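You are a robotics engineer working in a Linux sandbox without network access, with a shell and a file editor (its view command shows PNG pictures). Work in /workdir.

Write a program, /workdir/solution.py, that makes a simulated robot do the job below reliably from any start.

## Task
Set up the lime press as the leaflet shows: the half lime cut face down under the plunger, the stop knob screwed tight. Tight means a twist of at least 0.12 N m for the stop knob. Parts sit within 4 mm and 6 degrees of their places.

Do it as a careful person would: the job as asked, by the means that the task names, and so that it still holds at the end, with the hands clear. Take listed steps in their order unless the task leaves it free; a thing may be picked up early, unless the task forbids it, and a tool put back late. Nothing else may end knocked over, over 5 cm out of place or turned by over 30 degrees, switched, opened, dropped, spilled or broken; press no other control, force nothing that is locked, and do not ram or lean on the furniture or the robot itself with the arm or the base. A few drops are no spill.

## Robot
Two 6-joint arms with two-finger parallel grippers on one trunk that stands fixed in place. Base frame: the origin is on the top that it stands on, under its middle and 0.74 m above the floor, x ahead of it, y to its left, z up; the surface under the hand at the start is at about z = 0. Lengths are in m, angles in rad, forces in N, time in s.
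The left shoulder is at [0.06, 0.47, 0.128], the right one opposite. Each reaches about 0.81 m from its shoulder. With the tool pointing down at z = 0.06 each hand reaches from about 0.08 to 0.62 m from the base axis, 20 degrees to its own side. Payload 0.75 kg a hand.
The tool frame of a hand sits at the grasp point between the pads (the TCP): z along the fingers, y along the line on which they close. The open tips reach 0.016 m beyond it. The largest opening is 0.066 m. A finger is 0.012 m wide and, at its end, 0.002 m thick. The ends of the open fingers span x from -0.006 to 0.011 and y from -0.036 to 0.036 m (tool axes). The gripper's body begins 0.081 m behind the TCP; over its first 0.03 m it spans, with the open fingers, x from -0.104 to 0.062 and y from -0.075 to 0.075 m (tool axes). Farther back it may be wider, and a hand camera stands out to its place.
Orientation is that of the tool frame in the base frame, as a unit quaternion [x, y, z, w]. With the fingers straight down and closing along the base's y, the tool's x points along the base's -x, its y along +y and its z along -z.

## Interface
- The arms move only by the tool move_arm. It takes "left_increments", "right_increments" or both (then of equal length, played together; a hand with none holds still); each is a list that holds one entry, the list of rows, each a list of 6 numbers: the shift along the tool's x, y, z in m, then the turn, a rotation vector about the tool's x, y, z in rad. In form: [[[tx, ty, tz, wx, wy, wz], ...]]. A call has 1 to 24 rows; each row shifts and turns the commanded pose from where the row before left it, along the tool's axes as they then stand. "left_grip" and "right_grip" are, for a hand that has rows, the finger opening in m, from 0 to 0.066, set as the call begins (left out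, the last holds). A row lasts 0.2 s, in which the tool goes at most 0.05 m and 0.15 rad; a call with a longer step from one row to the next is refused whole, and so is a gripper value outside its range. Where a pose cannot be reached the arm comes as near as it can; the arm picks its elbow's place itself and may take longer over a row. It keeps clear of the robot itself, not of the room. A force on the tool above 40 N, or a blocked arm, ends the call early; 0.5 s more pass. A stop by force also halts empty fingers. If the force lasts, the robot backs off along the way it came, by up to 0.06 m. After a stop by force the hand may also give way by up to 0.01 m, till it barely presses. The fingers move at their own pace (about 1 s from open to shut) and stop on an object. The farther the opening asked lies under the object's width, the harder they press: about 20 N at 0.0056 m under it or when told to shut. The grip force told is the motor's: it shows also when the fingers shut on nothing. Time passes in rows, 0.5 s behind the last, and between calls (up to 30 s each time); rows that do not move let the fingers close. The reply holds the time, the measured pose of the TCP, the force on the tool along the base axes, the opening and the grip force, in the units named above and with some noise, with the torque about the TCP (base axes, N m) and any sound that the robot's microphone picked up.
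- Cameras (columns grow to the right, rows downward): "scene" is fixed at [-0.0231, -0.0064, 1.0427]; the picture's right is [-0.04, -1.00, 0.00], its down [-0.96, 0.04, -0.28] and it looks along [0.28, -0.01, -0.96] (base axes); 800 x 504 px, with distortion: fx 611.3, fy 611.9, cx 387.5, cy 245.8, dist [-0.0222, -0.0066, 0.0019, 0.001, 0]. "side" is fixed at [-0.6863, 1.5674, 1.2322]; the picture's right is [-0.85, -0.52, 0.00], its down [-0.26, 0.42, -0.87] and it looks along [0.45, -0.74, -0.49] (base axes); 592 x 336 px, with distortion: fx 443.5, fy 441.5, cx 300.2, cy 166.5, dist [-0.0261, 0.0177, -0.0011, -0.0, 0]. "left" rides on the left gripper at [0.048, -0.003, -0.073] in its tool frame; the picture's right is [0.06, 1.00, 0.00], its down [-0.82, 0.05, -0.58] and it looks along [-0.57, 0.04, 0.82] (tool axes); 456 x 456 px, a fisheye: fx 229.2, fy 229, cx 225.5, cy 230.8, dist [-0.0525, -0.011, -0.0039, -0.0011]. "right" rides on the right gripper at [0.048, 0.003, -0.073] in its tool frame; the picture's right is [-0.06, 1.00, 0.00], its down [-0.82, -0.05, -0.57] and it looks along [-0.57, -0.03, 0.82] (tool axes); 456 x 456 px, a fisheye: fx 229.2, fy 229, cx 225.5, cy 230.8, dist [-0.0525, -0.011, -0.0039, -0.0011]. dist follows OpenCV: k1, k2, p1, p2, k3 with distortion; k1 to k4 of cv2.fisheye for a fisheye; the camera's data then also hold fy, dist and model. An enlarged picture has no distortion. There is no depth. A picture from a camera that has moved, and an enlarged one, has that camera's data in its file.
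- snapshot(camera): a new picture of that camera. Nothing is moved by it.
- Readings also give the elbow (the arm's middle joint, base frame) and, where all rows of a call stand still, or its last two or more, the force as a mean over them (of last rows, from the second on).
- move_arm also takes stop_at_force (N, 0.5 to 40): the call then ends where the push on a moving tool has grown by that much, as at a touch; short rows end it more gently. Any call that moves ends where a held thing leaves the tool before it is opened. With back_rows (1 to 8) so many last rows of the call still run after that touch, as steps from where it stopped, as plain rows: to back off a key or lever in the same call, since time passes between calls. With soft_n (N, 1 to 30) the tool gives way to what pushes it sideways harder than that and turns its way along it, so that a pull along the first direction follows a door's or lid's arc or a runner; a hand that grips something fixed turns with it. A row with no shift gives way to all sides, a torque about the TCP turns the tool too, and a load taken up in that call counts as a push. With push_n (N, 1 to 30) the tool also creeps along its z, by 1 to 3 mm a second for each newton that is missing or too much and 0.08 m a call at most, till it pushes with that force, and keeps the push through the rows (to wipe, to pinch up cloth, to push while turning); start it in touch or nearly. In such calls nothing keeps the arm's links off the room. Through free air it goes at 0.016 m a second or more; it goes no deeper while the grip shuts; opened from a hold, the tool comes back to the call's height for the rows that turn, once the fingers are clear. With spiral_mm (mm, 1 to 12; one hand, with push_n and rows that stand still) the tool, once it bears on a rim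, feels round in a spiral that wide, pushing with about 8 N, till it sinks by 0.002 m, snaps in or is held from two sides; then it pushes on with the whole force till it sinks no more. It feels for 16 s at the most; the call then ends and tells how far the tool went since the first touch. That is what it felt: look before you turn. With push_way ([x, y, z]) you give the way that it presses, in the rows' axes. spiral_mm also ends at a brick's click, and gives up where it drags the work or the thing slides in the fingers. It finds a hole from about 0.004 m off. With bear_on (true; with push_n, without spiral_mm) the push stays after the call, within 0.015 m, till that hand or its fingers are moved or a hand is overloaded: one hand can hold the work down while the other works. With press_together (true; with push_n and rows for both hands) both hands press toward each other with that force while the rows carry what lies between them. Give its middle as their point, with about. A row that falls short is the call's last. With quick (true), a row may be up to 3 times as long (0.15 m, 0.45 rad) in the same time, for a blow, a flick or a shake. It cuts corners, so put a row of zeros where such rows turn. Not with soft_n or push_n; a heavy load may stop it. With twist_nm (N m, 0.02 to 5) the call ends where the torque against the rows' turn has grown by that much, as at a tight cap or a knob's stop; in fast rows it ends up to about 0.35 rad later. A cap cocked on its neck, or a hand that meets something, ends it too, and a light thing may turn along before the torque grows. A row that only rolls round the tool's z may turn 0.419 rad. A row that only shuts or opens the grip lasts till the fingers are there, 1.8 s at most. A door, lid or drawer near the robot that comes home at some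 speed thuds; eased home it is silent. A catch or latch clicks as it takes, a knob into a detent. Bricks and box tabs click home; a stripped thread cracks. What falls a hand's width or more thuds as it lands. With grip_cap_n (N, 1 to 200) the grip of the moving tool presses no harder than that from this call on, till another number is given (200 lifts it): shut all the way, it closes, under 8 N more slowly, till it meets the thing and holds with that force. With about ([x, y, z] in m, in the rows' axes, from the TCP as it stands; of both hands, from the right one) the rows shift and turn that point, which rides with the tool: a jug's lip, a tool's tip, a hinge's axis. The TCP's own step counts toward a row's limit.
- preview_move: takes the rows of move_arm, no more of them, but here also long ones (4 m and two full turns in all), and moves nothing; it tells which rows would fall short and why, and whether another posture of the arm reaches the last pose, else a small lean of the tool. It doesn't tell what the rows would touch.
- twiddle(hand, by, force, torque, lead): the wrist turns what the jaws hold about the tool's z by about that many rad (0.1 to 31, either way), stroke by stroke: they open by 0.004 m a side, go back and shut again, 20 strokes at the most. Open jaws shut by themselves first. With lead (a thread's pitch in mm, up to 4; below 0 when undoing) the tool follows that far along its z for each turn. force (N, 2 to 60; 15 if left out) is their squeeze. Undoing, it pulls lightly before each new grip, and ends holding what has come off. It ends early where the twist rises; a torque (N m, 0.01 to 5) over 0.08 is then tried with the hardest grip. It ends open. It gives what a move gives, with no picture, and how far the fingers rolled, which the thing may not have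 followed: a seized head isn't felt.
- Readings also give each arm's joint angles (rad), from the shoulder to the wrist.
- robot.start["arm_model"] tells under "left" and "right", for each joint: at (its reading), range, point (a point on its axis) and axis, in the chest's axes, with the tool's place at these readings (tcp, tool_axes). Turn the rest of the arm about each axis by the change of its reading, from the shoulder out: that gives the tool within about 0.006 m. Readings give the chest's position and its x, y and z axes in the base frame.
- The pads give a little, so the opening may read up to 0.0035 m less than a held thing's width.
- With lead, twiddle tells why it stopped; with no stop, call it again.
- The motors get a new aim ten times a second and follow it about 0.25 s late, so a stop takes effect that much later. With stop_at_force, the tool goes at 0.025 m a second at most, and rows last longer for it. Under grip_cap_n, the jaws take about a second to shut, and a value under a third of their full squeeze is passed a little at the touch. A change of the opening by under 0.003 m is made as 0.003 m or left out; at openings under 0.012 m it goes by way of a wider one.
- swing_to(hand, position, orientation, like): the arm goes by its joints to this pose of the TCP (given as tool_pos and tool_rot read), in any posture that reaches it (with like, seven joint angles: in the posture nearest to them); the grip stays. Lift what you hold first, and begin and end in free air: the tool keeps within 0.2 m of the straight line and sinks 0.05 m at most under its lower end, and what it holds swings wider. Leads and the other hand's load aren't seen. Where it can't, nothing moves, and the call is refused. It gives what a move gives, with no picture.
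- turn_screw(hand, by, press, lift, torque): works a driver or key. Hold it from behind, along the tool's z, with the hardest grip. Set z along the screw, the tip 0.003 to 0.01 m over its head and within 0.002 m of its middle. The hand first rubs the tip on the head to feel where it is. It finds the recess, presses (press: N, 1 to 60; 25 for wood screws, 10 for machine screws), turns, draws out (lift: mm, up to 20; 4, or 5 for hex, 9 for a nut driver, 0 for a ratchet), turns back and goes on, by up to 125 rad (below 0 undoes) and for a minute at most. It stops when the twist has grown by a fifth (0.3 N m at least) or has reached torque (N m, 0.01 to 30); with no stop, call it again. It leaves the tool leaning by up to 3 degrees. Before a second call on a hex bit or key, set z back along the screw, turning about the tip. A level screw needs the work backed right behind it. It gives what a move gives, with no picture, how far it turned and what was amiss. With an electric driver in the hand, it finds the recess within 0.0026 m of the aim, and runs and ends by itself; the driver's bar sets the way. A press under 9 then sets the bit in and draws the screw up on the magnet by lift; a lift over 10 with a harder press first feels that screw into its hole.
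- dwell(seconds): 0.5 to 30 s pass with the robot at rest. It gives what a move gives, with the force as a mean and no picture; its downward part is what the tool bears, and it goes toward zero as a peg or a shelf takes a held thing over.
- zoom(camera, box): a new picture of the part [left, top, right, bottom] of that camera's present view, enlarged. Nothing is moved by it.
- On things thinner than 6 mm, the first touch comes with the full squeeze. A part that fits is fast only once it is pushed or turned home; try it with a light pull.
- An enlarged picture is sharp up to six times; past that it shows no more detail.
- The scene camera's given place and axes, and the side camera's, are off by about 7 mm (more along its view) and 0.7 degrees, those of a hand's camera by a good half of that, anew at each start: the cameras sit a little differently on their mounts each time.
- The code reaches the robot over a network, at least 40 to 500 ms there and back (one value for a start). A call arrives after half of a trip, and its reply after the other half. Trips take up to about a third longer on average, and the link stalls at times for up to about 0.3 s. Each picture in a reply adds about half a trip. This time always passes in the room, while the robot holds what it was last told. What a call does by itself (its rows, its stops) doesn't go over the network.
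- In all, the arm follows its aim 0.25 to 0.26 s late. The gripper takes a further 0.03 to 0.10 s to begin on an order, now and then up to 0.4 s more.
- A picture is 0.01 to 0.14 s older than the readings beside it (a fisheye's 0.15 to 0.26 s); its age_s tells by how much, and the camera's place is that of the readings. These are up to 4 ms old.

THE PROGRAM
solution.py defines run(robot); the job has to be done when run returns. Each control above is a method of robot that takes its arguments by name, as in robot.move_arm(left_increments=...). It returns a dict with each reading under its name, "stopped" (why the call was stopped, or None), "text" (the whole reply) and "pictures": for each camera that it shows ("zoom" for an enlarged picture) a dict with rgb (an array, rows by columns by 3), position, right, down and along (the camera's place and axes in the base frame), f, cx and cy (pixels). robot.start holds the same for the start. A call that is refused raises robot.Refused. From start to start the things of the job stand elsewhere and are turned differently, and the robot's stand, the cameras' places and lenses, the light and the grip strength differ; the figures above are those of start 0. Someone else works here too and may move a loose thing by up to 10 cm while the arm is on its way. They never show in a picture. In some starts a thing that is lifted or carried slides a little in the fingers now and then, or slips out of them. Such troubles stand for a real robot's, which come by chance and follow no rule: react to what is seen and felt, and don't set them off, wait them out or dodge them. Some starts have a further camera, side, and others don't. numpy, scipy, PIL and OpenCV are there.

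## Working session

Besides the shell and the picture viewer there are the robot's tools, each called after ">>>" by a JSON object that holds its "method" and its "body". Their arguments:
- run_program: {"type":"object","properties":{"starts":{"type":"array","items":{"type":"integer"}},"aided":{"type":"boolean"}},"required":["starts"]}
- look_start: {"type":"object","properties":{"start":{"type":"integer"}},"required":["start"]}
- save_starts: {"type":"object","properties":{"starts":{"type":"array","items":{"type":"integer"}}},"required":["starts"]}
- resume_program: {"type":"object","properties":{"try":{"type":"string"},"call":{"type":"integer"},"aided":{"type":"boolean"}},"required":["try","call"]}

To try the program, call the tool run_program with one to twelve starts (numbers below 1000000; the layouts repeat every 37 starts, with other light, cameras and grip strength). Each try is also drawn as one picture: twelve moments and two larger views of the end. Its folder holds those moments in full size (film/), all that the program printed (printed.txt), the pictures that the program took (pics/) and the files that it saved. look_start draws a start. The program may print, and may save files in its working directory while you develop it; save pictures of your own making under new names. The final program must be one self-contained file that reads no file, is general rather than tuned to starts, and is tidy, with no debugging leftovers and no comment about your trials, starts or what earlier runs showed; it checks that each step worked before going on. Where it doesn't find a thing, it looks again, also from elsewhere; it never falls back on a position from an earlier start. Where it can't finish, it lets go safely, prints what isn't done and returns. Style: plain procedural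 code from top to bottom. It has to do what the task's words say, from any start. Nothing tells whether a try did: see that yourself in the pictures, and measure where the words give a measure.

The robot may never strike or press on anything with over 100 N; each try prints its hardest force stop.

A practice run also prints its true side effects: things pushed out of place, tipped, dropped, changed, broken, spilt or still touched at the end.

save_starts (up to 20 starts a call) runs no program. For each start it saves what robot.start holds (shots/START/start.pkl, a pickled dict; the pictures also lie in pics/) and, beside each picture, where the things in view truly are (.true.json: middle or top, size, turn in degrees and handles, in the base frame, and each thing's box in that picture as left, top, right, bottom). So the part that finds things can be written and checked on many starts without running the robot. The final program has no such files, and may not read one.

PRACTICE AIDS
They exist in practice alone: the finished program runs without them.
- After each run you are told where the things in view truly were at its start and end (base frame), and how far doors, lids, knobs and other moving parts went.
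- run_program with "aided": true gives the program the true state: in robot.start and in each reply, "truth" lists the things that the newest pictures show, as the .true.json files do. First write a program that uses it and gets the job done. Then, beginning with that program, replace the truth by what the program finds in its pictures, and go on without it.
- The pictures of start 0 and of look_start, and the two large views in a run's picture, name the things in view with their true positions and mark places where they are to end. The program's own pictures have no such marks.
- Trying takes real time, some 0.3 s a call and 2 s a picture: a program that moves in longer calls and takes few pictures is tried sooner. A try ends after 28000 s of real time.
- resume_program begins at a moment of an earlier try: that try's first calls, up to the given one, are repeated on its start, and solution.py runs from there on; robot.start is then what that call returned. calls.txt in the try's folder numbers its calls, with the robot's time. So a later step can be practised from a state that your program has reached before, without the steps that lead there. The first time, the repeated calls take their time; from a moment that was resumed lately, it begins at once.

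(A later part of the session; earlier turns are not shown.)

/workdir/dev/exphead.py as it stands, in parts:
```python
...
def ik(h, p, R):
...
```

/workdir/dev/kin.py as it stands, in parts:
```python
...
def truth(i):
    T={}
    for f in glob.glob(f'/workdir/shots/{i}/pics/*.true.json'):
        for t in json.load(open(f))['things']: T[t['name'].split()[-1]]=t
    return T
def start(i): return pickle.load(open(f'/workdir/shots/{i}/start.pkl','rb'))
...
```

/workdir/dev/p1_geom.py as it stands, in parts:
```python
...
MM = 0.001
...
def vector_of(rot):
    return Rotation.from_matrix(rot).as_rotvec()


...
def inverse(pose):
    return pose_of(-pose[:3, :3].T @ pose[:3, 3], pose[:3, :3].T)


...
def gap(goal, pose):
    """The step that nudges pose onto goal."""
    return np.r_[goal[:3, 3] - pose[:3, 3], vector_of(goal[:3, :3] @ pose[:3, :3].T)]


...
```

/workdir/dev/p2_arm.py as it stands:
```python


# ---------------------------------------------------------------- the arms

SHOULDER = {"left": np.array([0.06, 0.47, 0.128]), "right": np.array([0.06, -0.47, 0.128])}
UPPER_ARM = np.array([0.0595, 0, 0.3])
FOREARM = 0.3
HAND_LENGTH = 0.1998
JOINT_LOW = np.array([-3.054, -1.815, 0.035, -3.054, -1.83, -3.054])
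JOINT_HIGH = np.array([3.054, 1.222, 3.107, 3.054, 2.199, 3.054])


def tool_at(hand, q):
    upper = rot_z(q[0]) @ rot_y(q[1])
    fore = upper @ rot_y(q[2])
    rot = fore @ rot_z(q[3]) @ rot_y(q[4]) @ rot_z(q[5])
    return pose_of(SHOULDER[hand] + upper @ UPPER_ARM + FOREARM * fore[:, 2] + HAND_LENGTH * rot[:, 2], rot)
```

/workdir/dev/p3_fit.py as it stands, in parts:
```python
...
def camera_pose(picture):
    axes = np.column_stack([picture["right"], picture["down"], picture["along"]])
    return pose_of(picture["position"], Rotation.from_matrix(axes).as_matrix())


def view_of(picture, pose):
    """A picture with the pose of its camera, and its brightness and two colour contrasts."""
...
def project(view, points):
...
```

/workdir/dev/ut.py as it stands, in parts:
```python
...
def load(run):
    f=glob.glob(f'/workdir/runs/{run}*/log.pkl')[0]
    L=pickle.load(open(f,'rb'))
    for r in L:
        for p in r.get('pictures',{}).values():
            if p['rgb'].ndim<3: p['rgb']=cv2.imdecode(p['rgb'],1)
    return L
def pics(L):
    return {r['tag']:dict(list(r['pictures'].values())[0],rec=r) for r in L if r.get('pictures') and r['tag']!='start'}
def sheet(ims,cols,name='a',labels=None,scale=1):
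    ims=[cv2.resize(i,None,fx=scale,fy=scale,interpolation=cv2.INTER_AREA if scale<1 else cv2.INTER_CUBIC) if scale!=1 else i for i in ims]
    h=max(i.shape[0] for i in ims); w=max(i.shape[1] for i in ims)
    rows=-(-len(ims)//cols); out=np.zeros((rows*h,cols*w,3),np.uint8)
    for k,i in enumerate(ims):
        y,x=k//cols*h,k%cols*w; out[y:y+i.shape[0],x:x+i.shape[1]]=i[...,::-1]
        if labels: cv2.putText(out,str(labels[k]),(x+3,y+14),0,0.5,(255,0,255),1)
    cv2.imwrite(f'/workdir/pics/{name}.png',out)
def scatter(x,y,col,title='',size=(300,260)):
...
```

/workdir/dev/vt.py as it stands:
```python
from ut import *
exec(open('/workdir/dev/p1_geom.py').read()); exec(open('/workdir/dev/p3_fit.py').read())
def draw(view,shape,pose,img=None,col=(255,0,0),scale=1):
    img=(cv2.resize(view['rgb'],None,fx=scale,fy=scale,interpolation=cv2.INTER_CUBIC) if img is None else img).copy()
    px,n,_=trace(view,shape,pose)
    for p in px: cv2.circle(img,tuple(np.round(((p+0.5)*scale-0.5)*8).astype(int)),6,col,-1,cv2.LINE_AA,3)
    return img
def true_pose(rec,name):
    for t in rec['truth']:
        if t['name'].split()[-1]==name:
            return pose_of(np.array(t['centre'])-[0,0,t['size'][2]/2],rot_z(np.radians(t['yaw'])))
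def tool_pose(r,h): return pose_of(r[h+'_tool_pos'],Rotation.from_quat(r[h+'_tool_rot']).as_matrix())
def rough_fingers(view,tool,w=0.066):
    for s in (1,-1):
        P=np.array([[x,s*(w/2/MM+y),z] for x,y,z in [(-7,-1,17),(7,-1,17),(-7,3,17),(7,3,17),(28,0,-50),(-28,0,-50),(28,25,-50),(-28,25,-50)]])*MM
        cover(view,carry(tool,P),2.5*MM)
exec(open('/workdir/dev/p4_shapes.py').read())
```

>>> {"method": "run_program", "body": {"starts": [4,13,24]}}

```text
start 4: the program ran to its end; ended at 94 s after 78 calls; force stops 0; side effects: none; picture: runs/012_start4/film.png
truly, at the start (base frame, m): lime press base middle [0.206, -0.048, 0.092], turned 21.0 degrees; juice glass middle [0.371, -0.179, 0.035], turned 64.0 degrees; drip collar middle [0.193, -0.325, 0.021], turned -162.0 degrees; pip strainer middle [0.259, -0.522, 0.009], turned 178.0 degrees; half lime middle [0.341, -0.417, 0.023], turned -91.0 degrees; plunger bar middle [0.449, -0.4, 0.036], turned -106.0 degrees; stop knob middle [0.318, -0.329, 0.024], turned -112.0 degrees; press board middle [0.3, -0.339, 0.005], turned -87.0 degrees
truly, at the end (base frame, m): lime press base middle [0.206, -0.048, 0.092], turned 21.0 degrees; juice glass middle [0.371, -0.179, 0.035], turned 64.0 degrees; drip collar middle [0.193, -0.325, 0.021], turned -162.0 degrees; pip strainer middle [0.259, -0.522, 0.009], turned 178.0 degrees; half lime middle [0.341, -0.417, 0.023], turned -91.0 degrees; plunger bar middle [0.449, -0.4, 0.036], turned -106.0 degrees; stop knob middle [0.318, -0.329, 0.024], turned -112.0 degrees; lime press leaflet middle [0.556, 0.018, 0.133], turned -91.0 degrees; press board middle [0.3, -0.339, 0.005], turned -87.0 degrees
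-3.1] w 0.0661 0.1 None []
z2 right t 73.2 cmd [ 0.4467 -0.078   0.2425] err [ -1.5997   0.5359 -14.0262] [-1.2  1.   0.1] F [-1.4, -1.0, -1.2] w 0.0661 0.1 None []
z2 right t 74.2 cmd [ 0.448  -0.0788  0.2415] err [-2.0236 -0.2824 -9.9147] [-0.9  0.9  0.1] F [-6.8, -6.6, -4.3] w 0.0661 0.0 None []
z2 right t 75.2 cmd [ 0.4493 -0.0796  0.2405] err [-2.8425  0.2045 -8.8046] [-0.8  0.7  0.1] F [-4.7, -3.9, -1.9] w 0.0661 0.0 None []
z2 right t 76.2 cmd [ 0.4507 -0.0804  0.2395] err [-3.0563  0.0968 -8.9958] [-0.7  0.7  0.3] F [-4.9, -4.2, -2.0] w 0.0661 0.0 None []
z2 right t 77.3 cmd [ 0.452  -0.0812  0.2385] err [-3.1649  1.1943 -9.2884] [-0.9  0.9  0.1] F [-7.8, -5.9, -4.0] w 0.0661 0.1 None []
z2 right t 78.3 cmd [ 0.4533 -0.082   0.2375] err [-2.6686  0.197  -8.4824] [-0.8  0.7 -0. ] F [-2.7, -1.9, 0.9] w 0.0661 0.1 None []
z2 right t 79.3 cmd [ 0.4546 -0.0828  0.2365] err [-2.2671 -1.095  -9.078 ] [-1.  1. -0.] F [-7.2, -7.2, -4.1] w 0.0661 0.1 None []
z2 right t 80.3 cmd [ 0.4533 -0.082   0.2375] err [-0.8686 -1.903  -9.9824] [-1.   1.2 -0. ] F [-3.9, -4.0, -1.1] w 0.0661 0.0 None []
z2 right t 81.3 cmd [ 0.452  -0.0812  0.2385] err [  0.4351  -1.3057 -10.3884] [-1.1  0.8 -0.1] F [1.5, 1.1, 0.9] w 0.0661 0.1 None []
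z2 right t 82.3 cmd [ 0.4507 -0.0804  0.2395] err [  0.3437  -0.9032 -11.5958] [-1.2  1.1 -0.1] F [-0.6, -0.4, 0.4] w 0.0661 0.1 None []
z2 right t 83.3 cmd [ 0.4493 -0.0796  0.2405] err [  0.9575   0.4045 -15.0046] [-1.1  1.1  0. ] F [6.4, 6.0, 2.1] w 0.0661 0.0 None []
z2 right t 84.4 cmd [ 0.448  -0.0788  0.2415] err [  1.1764   0.1176 -17.0147] [-1.3  1.4 -0.2] F [7.3, 5.8, 2.7] w 0.0661 0.1 None []
z2 right t 85.4 cmd [ 0.4467 -0.078   0.2425] err [  1.2003   0.8359 -18.0262] [-1.4  1.6 -0. ] F [6.7, 6.9, 2.3] w 0.0661 0.0 None []
z2 right t 86.4 cmd [ 0.4454 -0.0773  0.2435] err [  2.4294  -0.0405 -18.939 ] [-1.5  1.8 -0.1] F [4.7, 4.5, 0.0] w 0.0661 0.1 None []
z2 right t 87.4 cmd [ 0.444  -0.0765  0.2446] err [  2.4635   0.8884 -19.8531] [-1.8  1.5 -0.1] F [8.3, 7.3, 2.4] w 0.0661 0.0 None []
z2 right t 88.4 cmd [ 0.4427 -0.0757  0.2456] err [-0.2973 -0.1774  1.1316] [0.2 0.1 0.2] F [7.7, 8.9, 4.2] w 0.0661 0.0 None []
z2 right t 89.4 cmd [ 0.4414 -0.075   0.2466] err [ 0.847  -1.0379  0.4151] [0.2 0.2 0.2] F [8.1, 8.2, 1.2] w 0.0661 0.1 None []
z2 right t 90.5 cmd [ 0.44   -0.0742  0.2476] err [-0.5036 -0.593   1.5974] [ 0.4 -0.1  0.2] F [8.8, 8.8, 3.0] w 0.0661 0.0 None []
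dwell [0.4391, -0.075, 0.2496] [0.4395, -0.0748, 0.2492]

start 13: the program ran to its end; ended at 93 s after 78 calls; force stops 0; side effects: none; picture: runs/012_start13/film.png
truly, at the start (base frame, m): lime press base middle [0.256, 0.008, 0.092], turned -117.0 degrees; juice glass middle [0.355, -0.388, 0.04], turned 90.0 degrees; drip collar middle [0.27, -0.3, 0.021], turned 90.0 degrees; pip strainer middle [0.234, -0.472, 0.009], turned 126.0 degrees; half lime middle [0.182, -0.23, 0.013], turned 179.0 degrees; plunger bar middle [0.473, -0.386, 0.032], turned -107.0 degrees; stop knob middle [0.357, -0.31, 0.024], turned -45.0 degrees; press board middle [0.335, -0.3, 0.005], turned -90.0 degrees
truly, at the end (base frame, m): lime press base middle [0.256, 0.008, 0.092], turned -117.0 degrees; juice glass middle [0.355, -0.388, 0.04], turned 90.0 degrees; drip collar middle [0.27, -0.3, 0.021], turned 90.0 degrees; pip strainer middle [0.234, -0.472, 0.009], turned 126.0 degrees; half lime middle [0.182, -0.23, 0.013], turned 179.0 degrees; plunger bar middle [0.473, -0.386, 0.032], turned -107.0 degrees; stop knob middle [0.357, -0.31, 0.024], turned -45.0 degrees; lime press leaflet middle [0.56, 0.069, 0.133], turned -88.0 degrees; press board middle [0.335, -0.3, 0.005], turned -90.0 degrees
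 0.4595  2.561 ] [-0.1 -0.6 -0.2] F [-1.1, -0.1, -2.9] w 0.066 0.0 None []
z2 right t 72.5 cmd [ 0.4467 -0.078   0.2425] err [-2.8997  0.1359  5.0738] [ 0.3 -0.5 -0.2] F [-0.9, -0.3, -3.0] w 0.066 0.0 None []
z2 right t 73.5 cmd [ 0.448  -0.0788  0.2415] err [-3.1236 -1.0824  6.4853] [ 0.2 -0.6 -0.2] F [-4.4, -4.2, -5.1] w 0.066 0.0 None []
z2 right t 74.5 cmd [ 0.4493 -0.0796  0.2405] err [-3.7425 -0.0955  8.7954] [ 0.5 -1.1 -0.1] F [-3.6, -3.2, -2.2] w 0.066 0.0 None []
z2 right t 75.5 cmd [ 0.4507 -0.0804  0.2395] err [-4.2563 -0.6032 10.2042] [ 0.7 -0.8 -0.1] F [-5.7, -5.8, -4.3] w 0.066 0.1 None []
z2 right t 76.5 cmd [ 0.452  -0.0812  0.2385] err [-4.3649 -0.7057 12.6116] [ 0.8 -1.  -0.1] F [-7.4, -7.6, -4.9] w 0.066 0.1 None []
z2 right t 77.5 cmd [ 0.4533 -0.082   0.2375] err [-3.6686 -1.303  12.1176] [ 0.7 -1.  -0.1] F [-6.8, -6.9, -4.1] w 0.066 0.2 None []
z2 right t 78.5 cmd [ 0.4546 -0.0828  0.2365] err [-3.5671 -0.695  12.122 ] [ 0.4 -1.  -0. ] F [-7.5, -6.0, -4.0] w 0.066 0.0 None []
z2 right t 79.5 cmd [ 0.4533 -0.082   0.2375] err [-2.2686 -1.503  11.1176] [ 0.3 -0.8 -0. ] F [-2.7, -2.6, -0.2] w 0.066 0.1 None []
z2 right t 80.5 cmd [ 0.452  -0.0812  0.2385] err [-0.2649 -1.1057 10.7116] [ 0.5 -0.8 -0.2] F [3.6, 2.6, 2.7] w 0.066 0.0 None []
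z2 right t 81.5 cmd [ 0.4507 -0.0804  0.2395] err [-0.3563 -0.6032  9.7042] [ 0.4 -0.6 -0.2] F [2.3, 2.0, 1.9] w 0.066 0.1 None []
z2 right t 82.5 cmd [ 0.4493 -0.0796  0.2405] err [ 0.5575 -0.3955  6.2954] [ 0.3 -0.5 -0.2] F [6.4, 5.3, 4.1] w 0.066 0.0 None []
z2 right t 83.5 cmd [ 0.448  -0.0788  0.2415] err [-0.2236  0.3176  5.2853] [ 0.3 -0.2 -0.1] F [4.3, 4.0, 0.6] w 0.066 0.1 None []
z2 right t 84.5 cmd [ 0.4467 -0.078   0.2425] err [0.7003 0.6359 1.5738] [-0.2 -0.3 -0.1] F [6.4, 7.1, 2.2] w 0.066 0.0 None []
z2 right t 85.5 cmd [ 0.4454 -0.0773  0.2435] err [ 1.8294 -0.0405  0.861 ] [-0.2 -0.1 -0.2] F [3.6, 3.0, -2.7] w 0.066 0.0 None []
z2 right t 86.5 cmd [ 0.444  -0.0765  0.2446] err [1.1635 0.7884 0.2469] [-0.4 -0.  -0.4] F [8.3, 7.0, 1.9] w 0.066 0.1 None []
z2 right t 87.5 cmd [ 0.4427 -0.0757  0.2456] err [1.1027 0.4226 0.6316] [-0.4  0.1 -0.4] F [9.0, 8.8, 1.9] w 0.066 0.0 None []
z2 right t 88.5 cmd [ 0.4414 -0.075   0.2466] err [0.747  0.7621 1.0151] [-0.3  0.  -0.2] F [9.3, 9.7, 3.7] w 0.066 0.1 None []
z2 right t 89.6 cmd [ 0.44   -0.0742  0.2476] err [0.4964 0.407  0.3974] [-0.3  0.2 -0.3] F [6.2, 5.9, 0.3] w 0.066 0.0 None []
dwell [0.4405, -0.0739, 0.2487] [0.4405, -0.0738, 0.248]

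start 24: the program ran to its end; ended at 100 s after 78 calls; force stops 0; side effects: none; picture: runs/012_start24/film.png
truly, at the start (base frame, m): lime press base middle [0.199, -0.003, 0.092], turned 45.0 degrees; juice glass middle [0.336, -0.168, 0.04], turned -143.0 degrees; drip collar middle [0.407, -0.304, 0.017], turned -109.0 degrees; pip strainer middle [0.161, -0.338, 0.015], turned -52.0 degrees; half lime middle [0.274, -0.413, 0.013], turned 142.0 degrees; plunger bar middle [0.132, -0.203, 0.032], turned 102.0 degrees; stop knob middle [0.331, -0.289, 0.024], turned -177.0 degrees; press board middle [0.285, -0.25, 0.005], turned -90.0 degrees; lime press leaflet middle [0.532, 0.088, 0.133], turned -96.0 degrees
truly, at the end (base frame, m): lime press base middle [0.199, -0.003, 0.092], turned 45.0 degrees; juice glass middle [0.336, -0.168, 0.04], turned -143.0 degrees; drip collar middle [0.407, -0.304, 0.017], turned -109.0 degrees; pip strainer middle [0.161, -0.338, 0.015], turned -52.0 degrees; half lime middle [0.274, -0.413, 0.013], turned 142.0 degrees; plunger bar middle [0.132, -0.203, 0.032], turned 102.0 degrees; stop knob middle [0.331, -0.289, 0.024], turned -177.0 degrees; lime press leaflet middle [0.532, 0.088, 0.133], turned -96.0 degrees; press board middle [0.285, -0.25, 0.005], turned -90.0 degrees
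 []
z2 right t 78.0 cmd [ 0.4467 -0.078   0.2425] err [ -1.7997  -0.1641 -12.8262] [-1.1  0.9 -0.1] F [-2.9, -1.3, -1.1] w 0.0661 0.2 None []
z2 right t 79.1 cmd [ 0.448  -0.0788  0.2415] err [ -1.8236  -0.8824 -10.5147] [-1.   0.7 -0.2] F [-7.8, -6.2, -5.1] w 0.0661 0.0 None []
z2 right t 80.2 cmd [ 0.4493 -0.0796  0.2405] err [ -1.8425  -0.7955 -10.0046] [-0.9  0.9 -0.1] F [-7.6, -6.5, -4.3] w 0.0661 0.1 None []
z2 right t 81.3 cmd [ 0.4507 -0.0804  0.2395] err [-2.1563 -0.3032 -9.8958] [-0.8  0.8 -0.1] F [-8.8, -6.9, -5.1] w 0.0661 0.0 None []
z2 right t 82.3 cmd [ 0.452  -0.0812  0.2385] err [-2.4649 -0.6057 -8.9884] [-0.8  0.6 -0. ] F [-6.8, -5.7, -2.6] w 0.0661 0.0 None []
z2 right t 83.4 cmd [ 0.4533 -0.082   0.2375] err [-1.5686 -1.103  -9.1824] [-1.1  0.9 -0.1] F [-7.6, -7.4, -4.0] w 0.0661 0.1 None []
z2 right t 84.5 cmd [ 0.4546 -0.0828  0.2365] err [-2.3671 -0.595  -9.178 ] [-1.   0.8 -0.1] F [-5.7, -4.7, -2.2] w 0.0661 0.1 None []
z2 right t 85.6 cmd [ 0.4533 -0.082   0.2375] err [-0.8686 -1.303  -9.7824] [-1.  1. -0.] F [-7.7, -8.1, -3.8] w 0.0661 0.1 None []
z2 right t 86.7 cmd [ 0.452  -0.0812  0.2385] err [  1.8351  -1.0057 -10.4884] [-0.8  0.8 -0.2] F [3.6, 2.6, 3.2] w 0.0661 0.0 None []
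z2 right t 87.8 cmd [ 0.4507 -0.0804  0.2395] err [  1.5437  -0.3032 -11.8958] [-1.   1.1 -0.1] F [5.2, 4.6, 2.1] w 0.0661 0.1 None []
z2 right t 88.9 cmd [ 0.4493 -0.0796  0.2405] err [  1.3575  -0.5955 -14.6046] [-1.4  1.4 -0.1] F [7.1, 6.0, 3.8] w 0.0661 0.0 None []
z2 right t 90.0 cmd [ 0.448  -0.0788  0.2415] err [  1.4764  -0.1824 -15.4147] [-1.4  1.5 -0.1] F [3.3, 3.2, -0.1] w 0.0661 0.0 None []
z2 right t 91.0 cmd [ 0.4467 -0.078   0.2425] err [  2.3003  -0.1641 -19.0262] [-1.5  1.5 -0.2] F [7.9, 7.1, 2.7] w 0.0661 0.1 None []
z2 right t 92.1 cmd [ 0.4454 -0.0773  0.2435] err [  2.5294  -0.0405 -19.739 ] [-1.6  1.6 -0.3] F [5.3, 2.0, -1.6] w 0.0661 0.0 None []
z2 right t 93.2 cmd [ 0.444  -0.0765  0.2446] err [  3.0635  -0.0116 -19.2531] [-1.5  1.5 -0.3] F [7.3, 8.0, 1.3] w 0.0661 0.1 None []
z2 right t 94.3 cmd [ 0.4427 -0.0757  0.2456] err [  2.5027   0.6226 -18.3684] [-1.5  1.6 -0.1] F [9.9, 8.9, 2.5] w 0.0661 0.1 None []
z2 right t 95.4 cmd [ 0.4414 -0.075   0.2466] err [  2.447    1.4621 -18.8849] [-1.6  1.5 -0.1] F [8.7, 9.2, 3.2] w 0.0661 0.1 None []
z2 right t 96.5 cmd [ 0.44   -0.0742  0.2476] err [  2.6964   1.507  -19.4026] [-1.7  1.7 -0.1] F [7.0, 6.6, 1.7] w 0.0661 0.0 None []
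dwell [0.4426, -0.0727, 0.2287] [0.4427, -0.0727, 0.2282]
```

```bash
cd /workdir/dev; grep -A1 "^swing\|arrive" ../runs/012_start*/printed.txt | grep "swing\|arrive" | cut -c1-200; cat > lag2.py <<'EOF'
from vt import *
exec(open('/workdir/dev/p2_arm.py').read())
ns={}; exec(open('/workdir/dev/exphead.py').read(),ns); ik=ns['ik']
ims=[]
for st,k in ((4,0),(4,1),(13,1),(13,2),(24,2)):
    L=load('012_start%d'%st); D=[]
    for r in L:
        if r['tag']=='z%d'%k:
            D.append((np.array(r['right_joint angles'])[[0,1,3,4,5,6]],ik('right',*r['cmd'])))
    q,c=map(np.array,zip(*D)); mv=np.r_[np.zeros((1,6)),np.diff(c,axis=0)]
    for j in range(6): ims.append(scatter((c-c.mean(0))[1:,j]*1e3,(c-q)[1:,j]*1e3,mv[1:,j]>0,f'{st} pose{k} q{j}',(300,200)))
sheet(ims,6,'b')
EOF
python3 lag2.py
```

```text
../runs/012_start13/printed.txt:arrive right t 3.7 cmd [ 0.22 -0.36  0.14] err [ 0.4 -0.1 -0.4] [-0.5 -0.3 -0. ] F [3.4, 3.8, 1.9] w 0.066 0.0 None []
../runs/012_start13/printed.txt:swing 4.5 [ 0.2 -0.3 -0.8] time: 4.5
../runs/012_start13/printed.txt:arrive right t 34.2 cmd [ 0.36 -0.25  0.14] err [-4.2 -2.  -5.5] [-0.6  1.   0.3] F [-5.2, -3.1, 0.5] w 0.066 0.0 None []
../runs/012_start13/printed.txt:swing 35.0 [-3.8 -1.9 -5.3] time: 35.0
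../runs/012_start13/printed.txt:arrive right t 65.6 cmd [ 0.45 -0.08  0.24] err [-0.9 -1.4 -9.9] [-0.9  0.7 -0.2] F [-7.4, -6.8, -3.1] w 0.066 0.1 None []
../runs/012_start13/printed.txt:swing 66.4 [-0.8 -1.4 -8.8] time: 66.4
../runs/012_start24/printed.txt:arrive right t 3.9 cmd [ 0.22 -0.36  0.14] err [ 0.6 -0.2 -0.9] [-0.3 -0.2 -0.1] F [3.4, 2.4, 2.6] w 0.0661 0.1 None []
../runs/012_start24/printed.txt:swing 4.9 [ 0.4 -0.6 -1.1] time: 4.9
../runs/012_start24/printed.txt:arrive right t 37.0 cmd [ 0.36 -0.25  0.14] err [-5.3 -1.5 -6.8] [-0.9  1.3  0.2] F [-5.5, -1.8, -0.5] w 0.0661 0.0 None []
../runs/012_start24/printed.txt:swing 37.9 [-4.9 -1.6 -6.6] time: 37.9
../runs/012_start24/printed.txt:arrive right t 70.6 cmd [ 0.45 -0.08  0.24] err [ -0.5  -1.8 -10.3] [-0.9  0.9  0.1] F [-7.1, -7.1, -4.3] w 0.0661 0.1 None []
../runs/012_start24/printed.txt:swing 71.5 [ -0.5  -1.7 -10.2] time: 71.5
../runs/012_start4/printed.txt:arrive right t 3.6 cmd [ 0.22 -0.36  0.14] err [ 1.4 -0.8 -0.2] [-0.3 -0.4 -0.1] F [4.1, 2.0, 2.9] w 0.0661 0.0 None []
../runs/012_start4/printed.txt:swing 4.5 [-0.8 -1.1 -1.7] time: 4.5
../runs/012_start4/printed.txt:arrive right t 34.6 cmd [ 0.36 -0.25  0.14] err [-5.3 -2.3 -7.7] [-0.7  1.1  0.2] F [-5.2, -1.9, 0.5] w 0.0661 0.0 None []
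../runs/012_start4/printed.txt:swing 35.5 [-4.3 -1.9 -6.8] time: 35.5
../runs/012_start4/printed.txt:arrive right t 66.2 cmd [ 0.45 -0.08  0.24] err [-1.9 -2.2 -9.6] [-0.6  1.   0.3] F [-7.1, -7.0, -3.9] w 0.0661 0.0 None []
../runs/012_start4/printed.txt:swing 67.1 [-1.3 -1.7 -9. ] time: 67.1
```

View /workdir/pics/b.png

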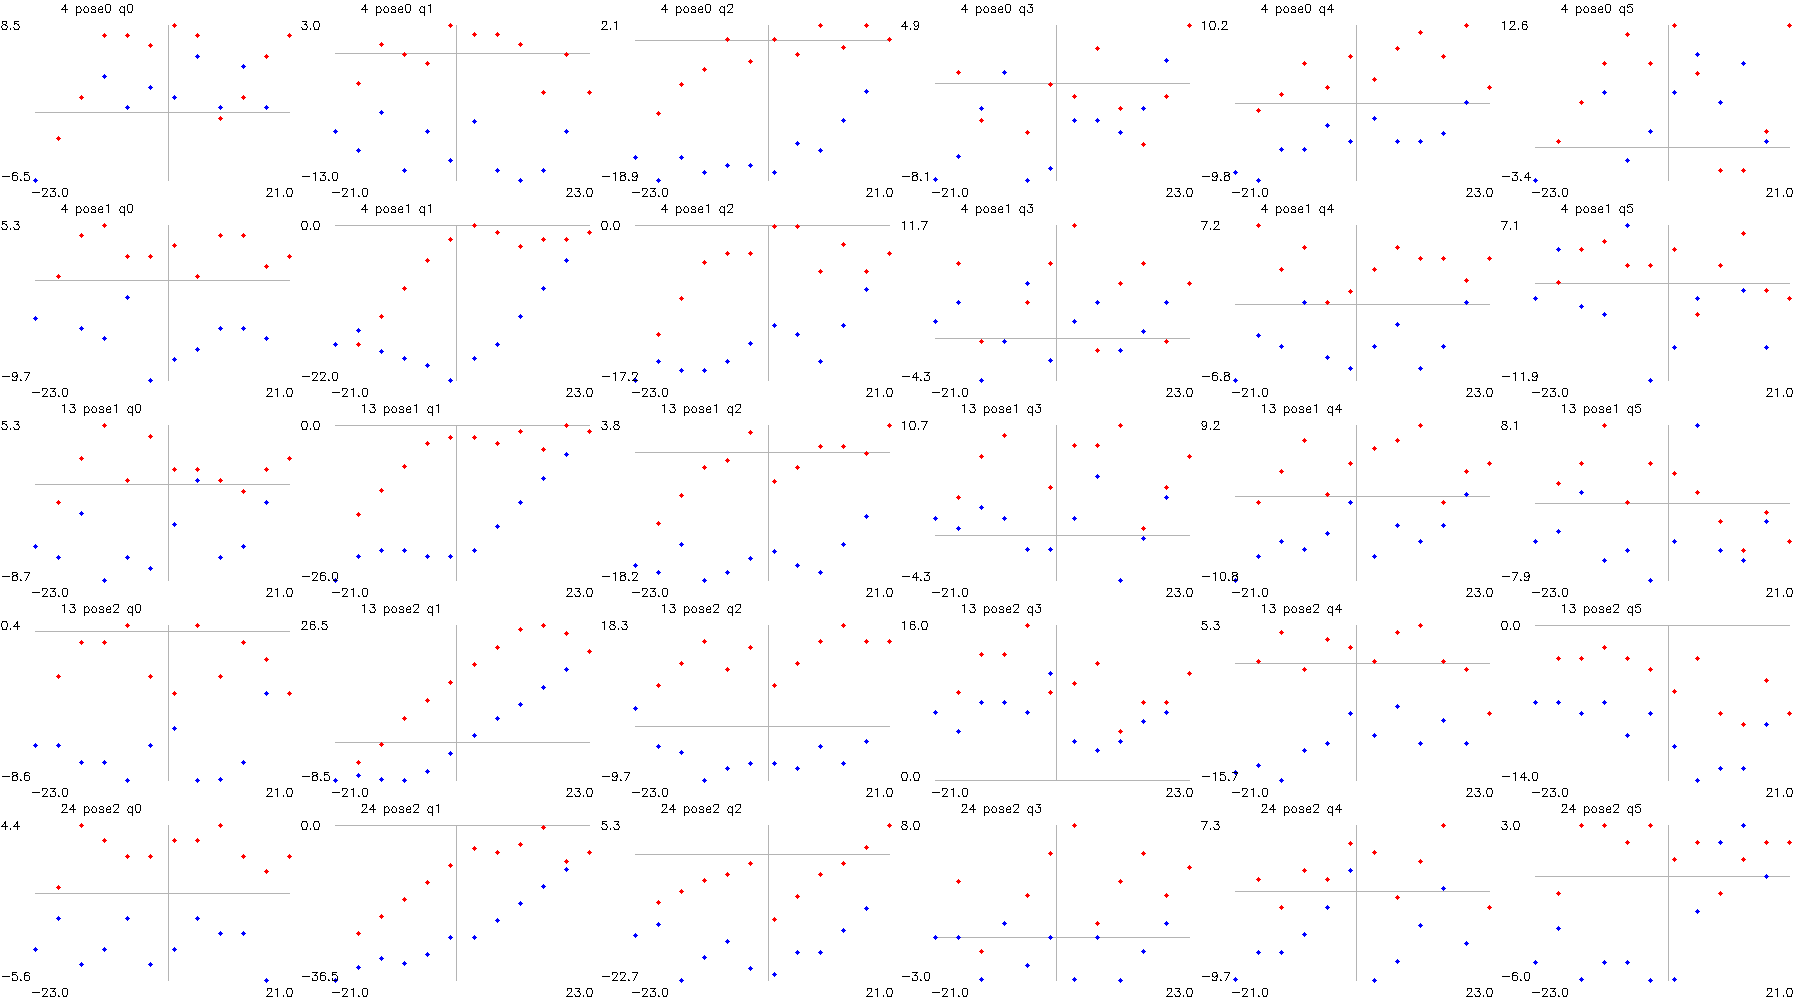

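```bash
cd /workdir/dev; cat > lag3.py <<'EOF'
from vt import *
exec(open('/workdir/dev/p2_arm.py').read())
ns={}; exec(open('/workdir/dev/exphead.py').read(),ns); ik=ns['ik']
L=load('012_start4')
A=np.array([np.r_[r['left_tool_pos'],r['left_tool_rot'],r['left_joint angles']] for r in L[2:]]); print('still left arm std',A.std(0)*1e3)
D=[]
for r in L[1:]:
    q=np.array(r['right_joint angles'])[[0,1,3,4,5,6]]; T=tool_pose(r,'right'); D.append(np.r_[gap(T,tool_at('right',q)),ik('right',T[:3,3],T[:3,:3])-q])
D=np.array(D)*1e3; print(D.mean(0),D.std(0))
L=load('011_start4'); M=[]
for t,p in pics(L).items():
    m=inverse(tool_pose(p['rec']['at'],'right'))@camera_pose(p); M.append(np.r_[m[:3,3]/MM,vector_of(m[:3,:3])*1e3])
print(np.mean(M,0),np.std(M,0))
for r in load('012_start4')[27:52]: print(np.array(r['right_joint angles'])[[0,1,3,4,5,6]],ik('right',*r['cmd']),np.array(r['right_tool_pos']))
EOF
python3 lag3.py
```

```text
still left arm std [0.0853 0.0809 0.0831 0.2559 0.     0.     0.4082 0.     0.9975 0.     0.4023 0.     0.     0.    ]
[ 0.0208  0.1044  0.093   0.7174 -0.2922 -0.6272  0.1183 -0.221   0.0464  0.2069 -0.5039  0.6341] [0.2066 0.2243 0.3125 1.0138 1.0869 1.1674 0.8659 0.7775 1.0344 1.32   1.1409 1.7172]
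[  46.821     3.194   -72.7402 -468.6142 -498.2196 1575.6112] [0.1496 0.1503 0.1793 1.0906 1.126  0.7023]
[ 0.522 -0.176  2.185  0.368  0.709 -0.764] [ 0.5163 -0.193   2.1778  0.3757  0.7162 -0.7719] [ 0.3515 -0.2484  0.1325]
[ 0.517 -0.176  2.185  0.38   0.717 -0.775] [ 0.5123 -0.189   2.1738  0.3797  0.7202 -0.7759] [ 0.3507 -0.2483  0.1325]
[ 0.513 -0.176  2.185  0.384  0.719 -0.782] [ 0.5083 -0.185   2.1698  0.3837  0.7242 -0.7799] [ 0.3514 -0.2495  0.1329]
[ 0.511 -0.176  2.178  0.384  0.728 -0.782] [ 0.5043 -0.181   2.1658  0.3877  0.7282 -0.7839] [ 0.3521 -0.2491  0.1345]
[ 0.508 -0.175  2.173  0.384  0.731 -0.78 ] [ 0.5003 -0.177   2.1618  0.3917  0.7322 -0.7879] [ 0.3532 -0.2498  0.1348]
[ 0.506 -0.173  2.171  0.384  0.733 -0.78 ] [ 0.4963 -0.173   2.1578  0.3957  0.7362 -0.7919] [ 0.3541 -0.2499  0.135 ]
[ 0.494 -0.168  2.169  0.401  0.735 -0.803] [ 0.4923 -0.169   2.1538  0.3997  0.7402 -0.7959] [ 0.3556 -0.2511  0.1341]
[ 0.494 -0.162  2.166  0.398  0.74  -0.796] [ 0.4883 -0.165   2.1498  0.4037  0.7442 -0.7999] [ 0.3562 -0.2512  0.1336]
[ 0.489 -0.159  2.162  0.4    0.744 -0.801] [ 0.4843 -0.161   2.1458  0.4077  0.7482 -0.8039] [ 0.3574 -0.2519  0.1331]
[ 0.48  -0.155  2.157  0.412  0.75  -0.812] [ 0.4803 -0.157   2.1418  0.4117  0.7522 -0.8079] [ 0.3585 -0.2527  0.1333]
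[ 0.48  -0.152  2.155  0.41   0.752 -0.81 ] [ 0.4763 -0.153   2.1378  0.4157  0.7562 -0.8119] [ 0.3593 -0.2524  0.1331]
[ 0.48  -0.152  2.154  0.408  0.752 -0.808] [ 0.4803 -0.157   2.1418  0.4117  0.7522 -0.8079] [ 0.3595 -0.2524  0.1334]
[ 0.48  -0.152  2.154  0.407  0.752 -0.808] [ 0.4843 -0.161   2.1458  0.4077  0.7482 -0.8039] [ 0.3597 -0.2526  0.1334]
[ 0.483 -0.152  2.154  0.405  0.75  -0.805] [ 0.4883 -0.165   2.1498  0.4037  0.7442 -0.7999] [ 0.3592 -0.2519  0.1335]
[ 0.49  -0.152  2.157  0.396  0.742 -0.798] [ 0.4923 -0.169   2.1538  0.3997  0.7402 -0.7959] [ 0.3593 -0.2511  0.1326]
[ 0.494 -0.154  2.161  0.394  0.74  -0.794] [ 0.4963 -0.173   2.1578  0.3957  0.7362 -0.7919] [ 0.3577 -0.2508  0.132 ]
[ 0.497 -0.155  2.162  0.394  0.738 -0.792] [ 0.5003 -0.177   2.1618  0.3917  0.7322 -0.7879] [ 0.3571 -0.2501  0.1318]
[ 0.504 -0.161  2.166  0.382  0.733 -0.78 ] [ 0.5043 -0.181   2.1658  0.3877  0.7282 -0.7839] [ 0.3556 -0.2497  0.1321]
[ 0.504 -0.166  2.175  0.384  0.724 -0.782] [ 0.5083 -0.185   2.1698  0.3837  0.7242 -0.7799] [ 0.3549 -0.2503  0.1318]
[ 0.508 -0.171  2.176  0.384  0.724 -0.782] [ 0.5123 -0.189   2.1738  0.3797  0.7202 -0.7759] [ 0.3538 -0.2499  0.1331]
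[ 0.515 -0.178  2.183  0.372  0.719 -0.771] [ 0.5163 -0.193   2.1778  0.3757  0.7162 -0.7719] [ 0.3519 -0.25    0.1333]
[ 0.518 -0.18   2.185  0.37   0.719 -0.766] [ 0.5203 -0.197   2.1818  0.3717  0.7122 -0.7679] [ 0.3511 -0.2494  0.1332]
[ 0.782  0.326  1.203  0.009  1.112 -0.009] [ 0.7854  0.3255  1.1793  0.      1.1133 -0.    ] [ 0.4481 -0.0822  0.2304]
[ 0.813  0.33   1.21  -0.021  1.093  0.021] [ 0.8154  0.2955  1.2093 -0.03    1.0833  0.03  ] [ 0.4413 -0.0727  0.2278]
[ 0.813  0.328  1.21  -0.023  1.093  0.021] [ 0.8114  0.2995  1.2053 -0.026   1.0873  0.026 ] [ 0.4414 -0.0727  0.2281]
```

```bash
cd /workdir/dev; cat > /tmp/e3.py <<'EOF'
import sys; sys.path.insert(0,'/workdir/dev')
from vt import *
L=load('008'); P=pics(L); ims=[]
for t in ('grip0','grip-90','grip90'):
    p=P[t]; r=p['rec']['at']; v=view_of(p,camera_pose(p))
    for h in ('right',):
        tool=tool_pose(r,h); print(t,tool[:3,3],tool[:3,:3].round(2).tolist(),r[h+'_gripper_width'])
    im=np.clip((p['rgb']/255.)**0.55*255,0,255).astype(np.uint8)
    ims.append(im)
sheet(ims,2,'a')
EOF
python3 /tmp/e3.py
```

```text
grip0 [0.1991 0.0617 0.3589] [[0.38, -0.9, -0.23], [0.13, -0.19, 0.97], [-0.92, -0.4, 0.04]] 0.0661
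grip-90 [0.2008 0.0614 0.3541] [[0.9, 0.38, -0.22], [0.18, 0.12, 0.98], [0.4, -0.92, 0.04]] 0.0661
grip90 [0.2    0.0618 0.3529] [[-0.9, -0.37, -0.22], [-0.19, -0.12, 0.98], [-0.39, 0.92, 0.04]] 0.0661
```

View /workdir/pics/a.png

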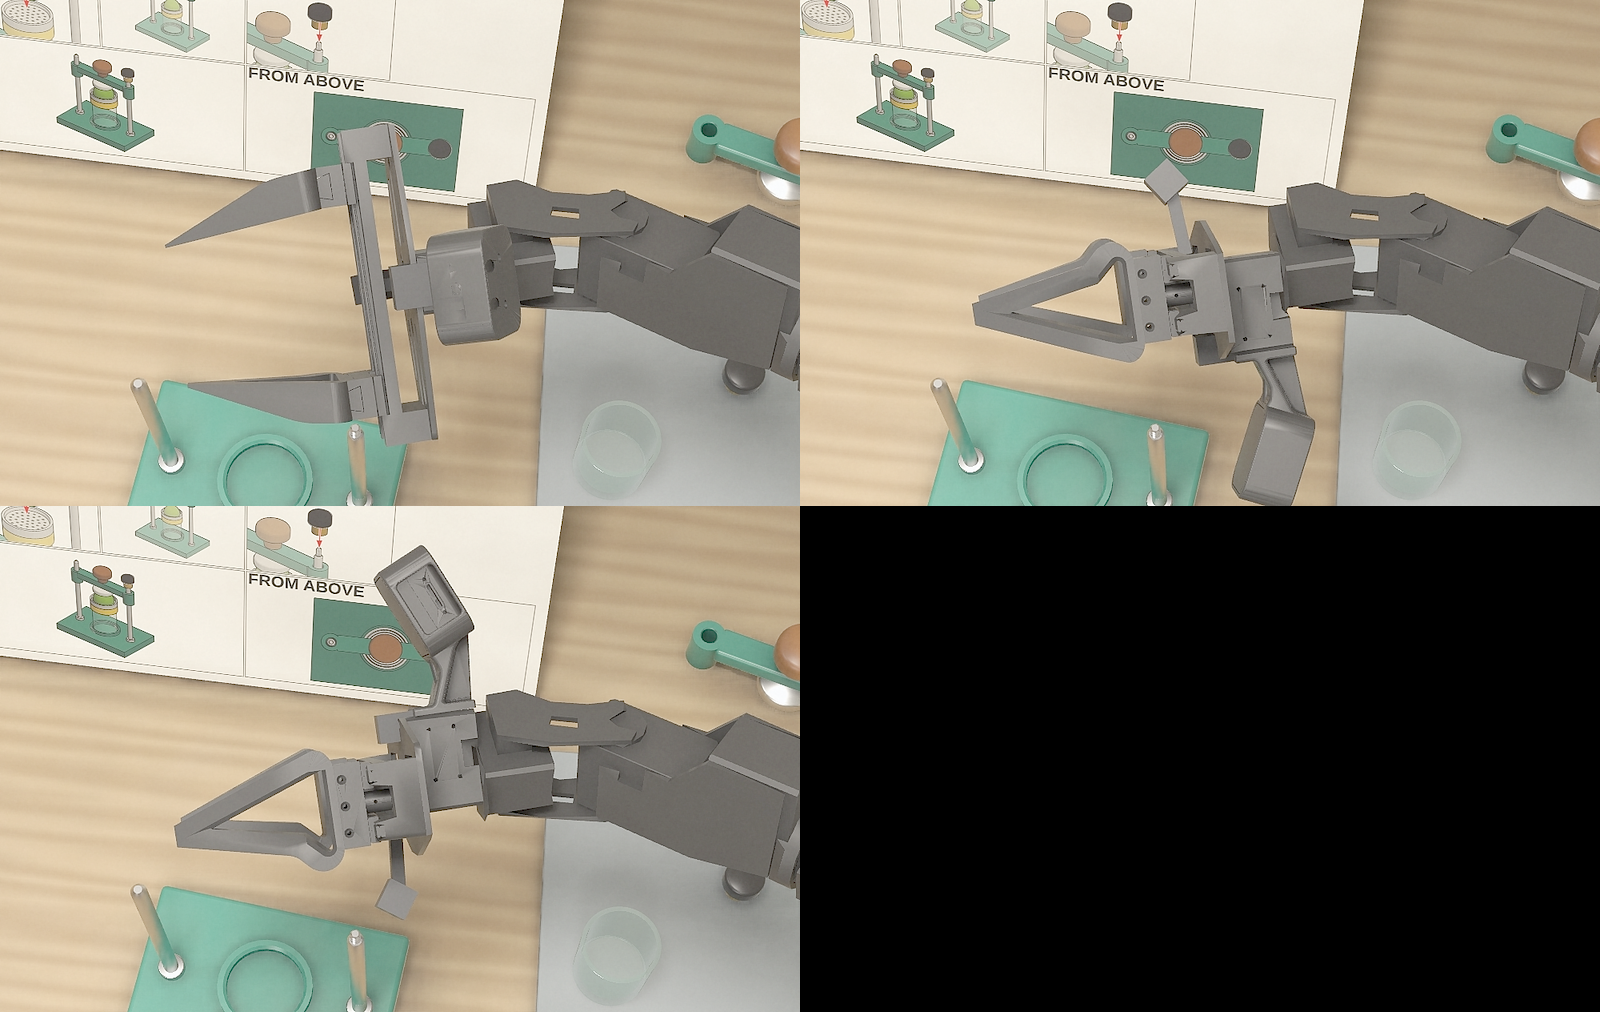

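```bash
cd /workdir/dev; cat > /tmp/e4.py <<'EOF'
import sys; sys.path.insert(0,'/workdir/dev')
from vt import *
from kin import start,truth
ims=[]
for i in range(36):
    p=start(i)['pictures']['scene']; v=view_of(p,camera_pose(p)); T=truth(i); b=np.array(T['board']['centre'])
    xs=b[0]+np.arange(0.5,-0.4,-0.004); ys=b[1]+np.arange(0.65,-0.55,-0.004)
    G=np.stack(np.broadcast_arrays(xs[:,None],ys[None],0*xs[:,None]),-1)
    px=project(v,G).astype(np.float32); im=cv2.remap(p['rgb'],px[...,0],px[...,1],cv2.INTER_LINEAR)
    for y in (-0.35,): c=int((0.65-y)/0.004); im[:,c]=(255,0,0)
    r=int((0.5-0.33)/0.004); im[r]=(255,0,0)
    ims.append(im)
    L=T.get('leaflet'); print(i,b[:2],T['board']['yaw'],np.array(L['centre'][:2])-b[:2],L['yaw'],'base',np.array(T['base']['centre'][:2])-b[:2],'start',start(i)['right_tool_pos'],start(i)['left_tool_pos'])
sheet(ims,6,'a',labels=range(36))
EOF
python3 /tmp/e4.py
```

```text
0 [ 0.334 -0.208] -91.0 [0.273 0.364] -90.0 base [-0.041  0.276] start [0.3216, -0.2661, 0.2615] [0.3434, 0.0784, 0.2212]
1 [ 0.326 -0.215] -95.0 [0.276 0.309] -92.0 base [-0.026  0.273] start [0.3746, -0.3953, 0.2489] [0.2868, 0.0271, 0.2579]Traceback (most recent call last):
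  File "/tmp/e4.py", line 13, in <module>
    L=T.get('leaflet'); print(i,b[:2],T['board']['yaw'],np.array(L['centre'][:2])-b[:2],L['yaw'],'base',np.array(T['base']['centre'][:2])-b[:2],'start',start(i)['right_tool_pos'],start(i)['left_tool_pos'])
                                                                 ~^^^^^^^^^^
TypeError: 'NoneType' object is not subscriptable
```

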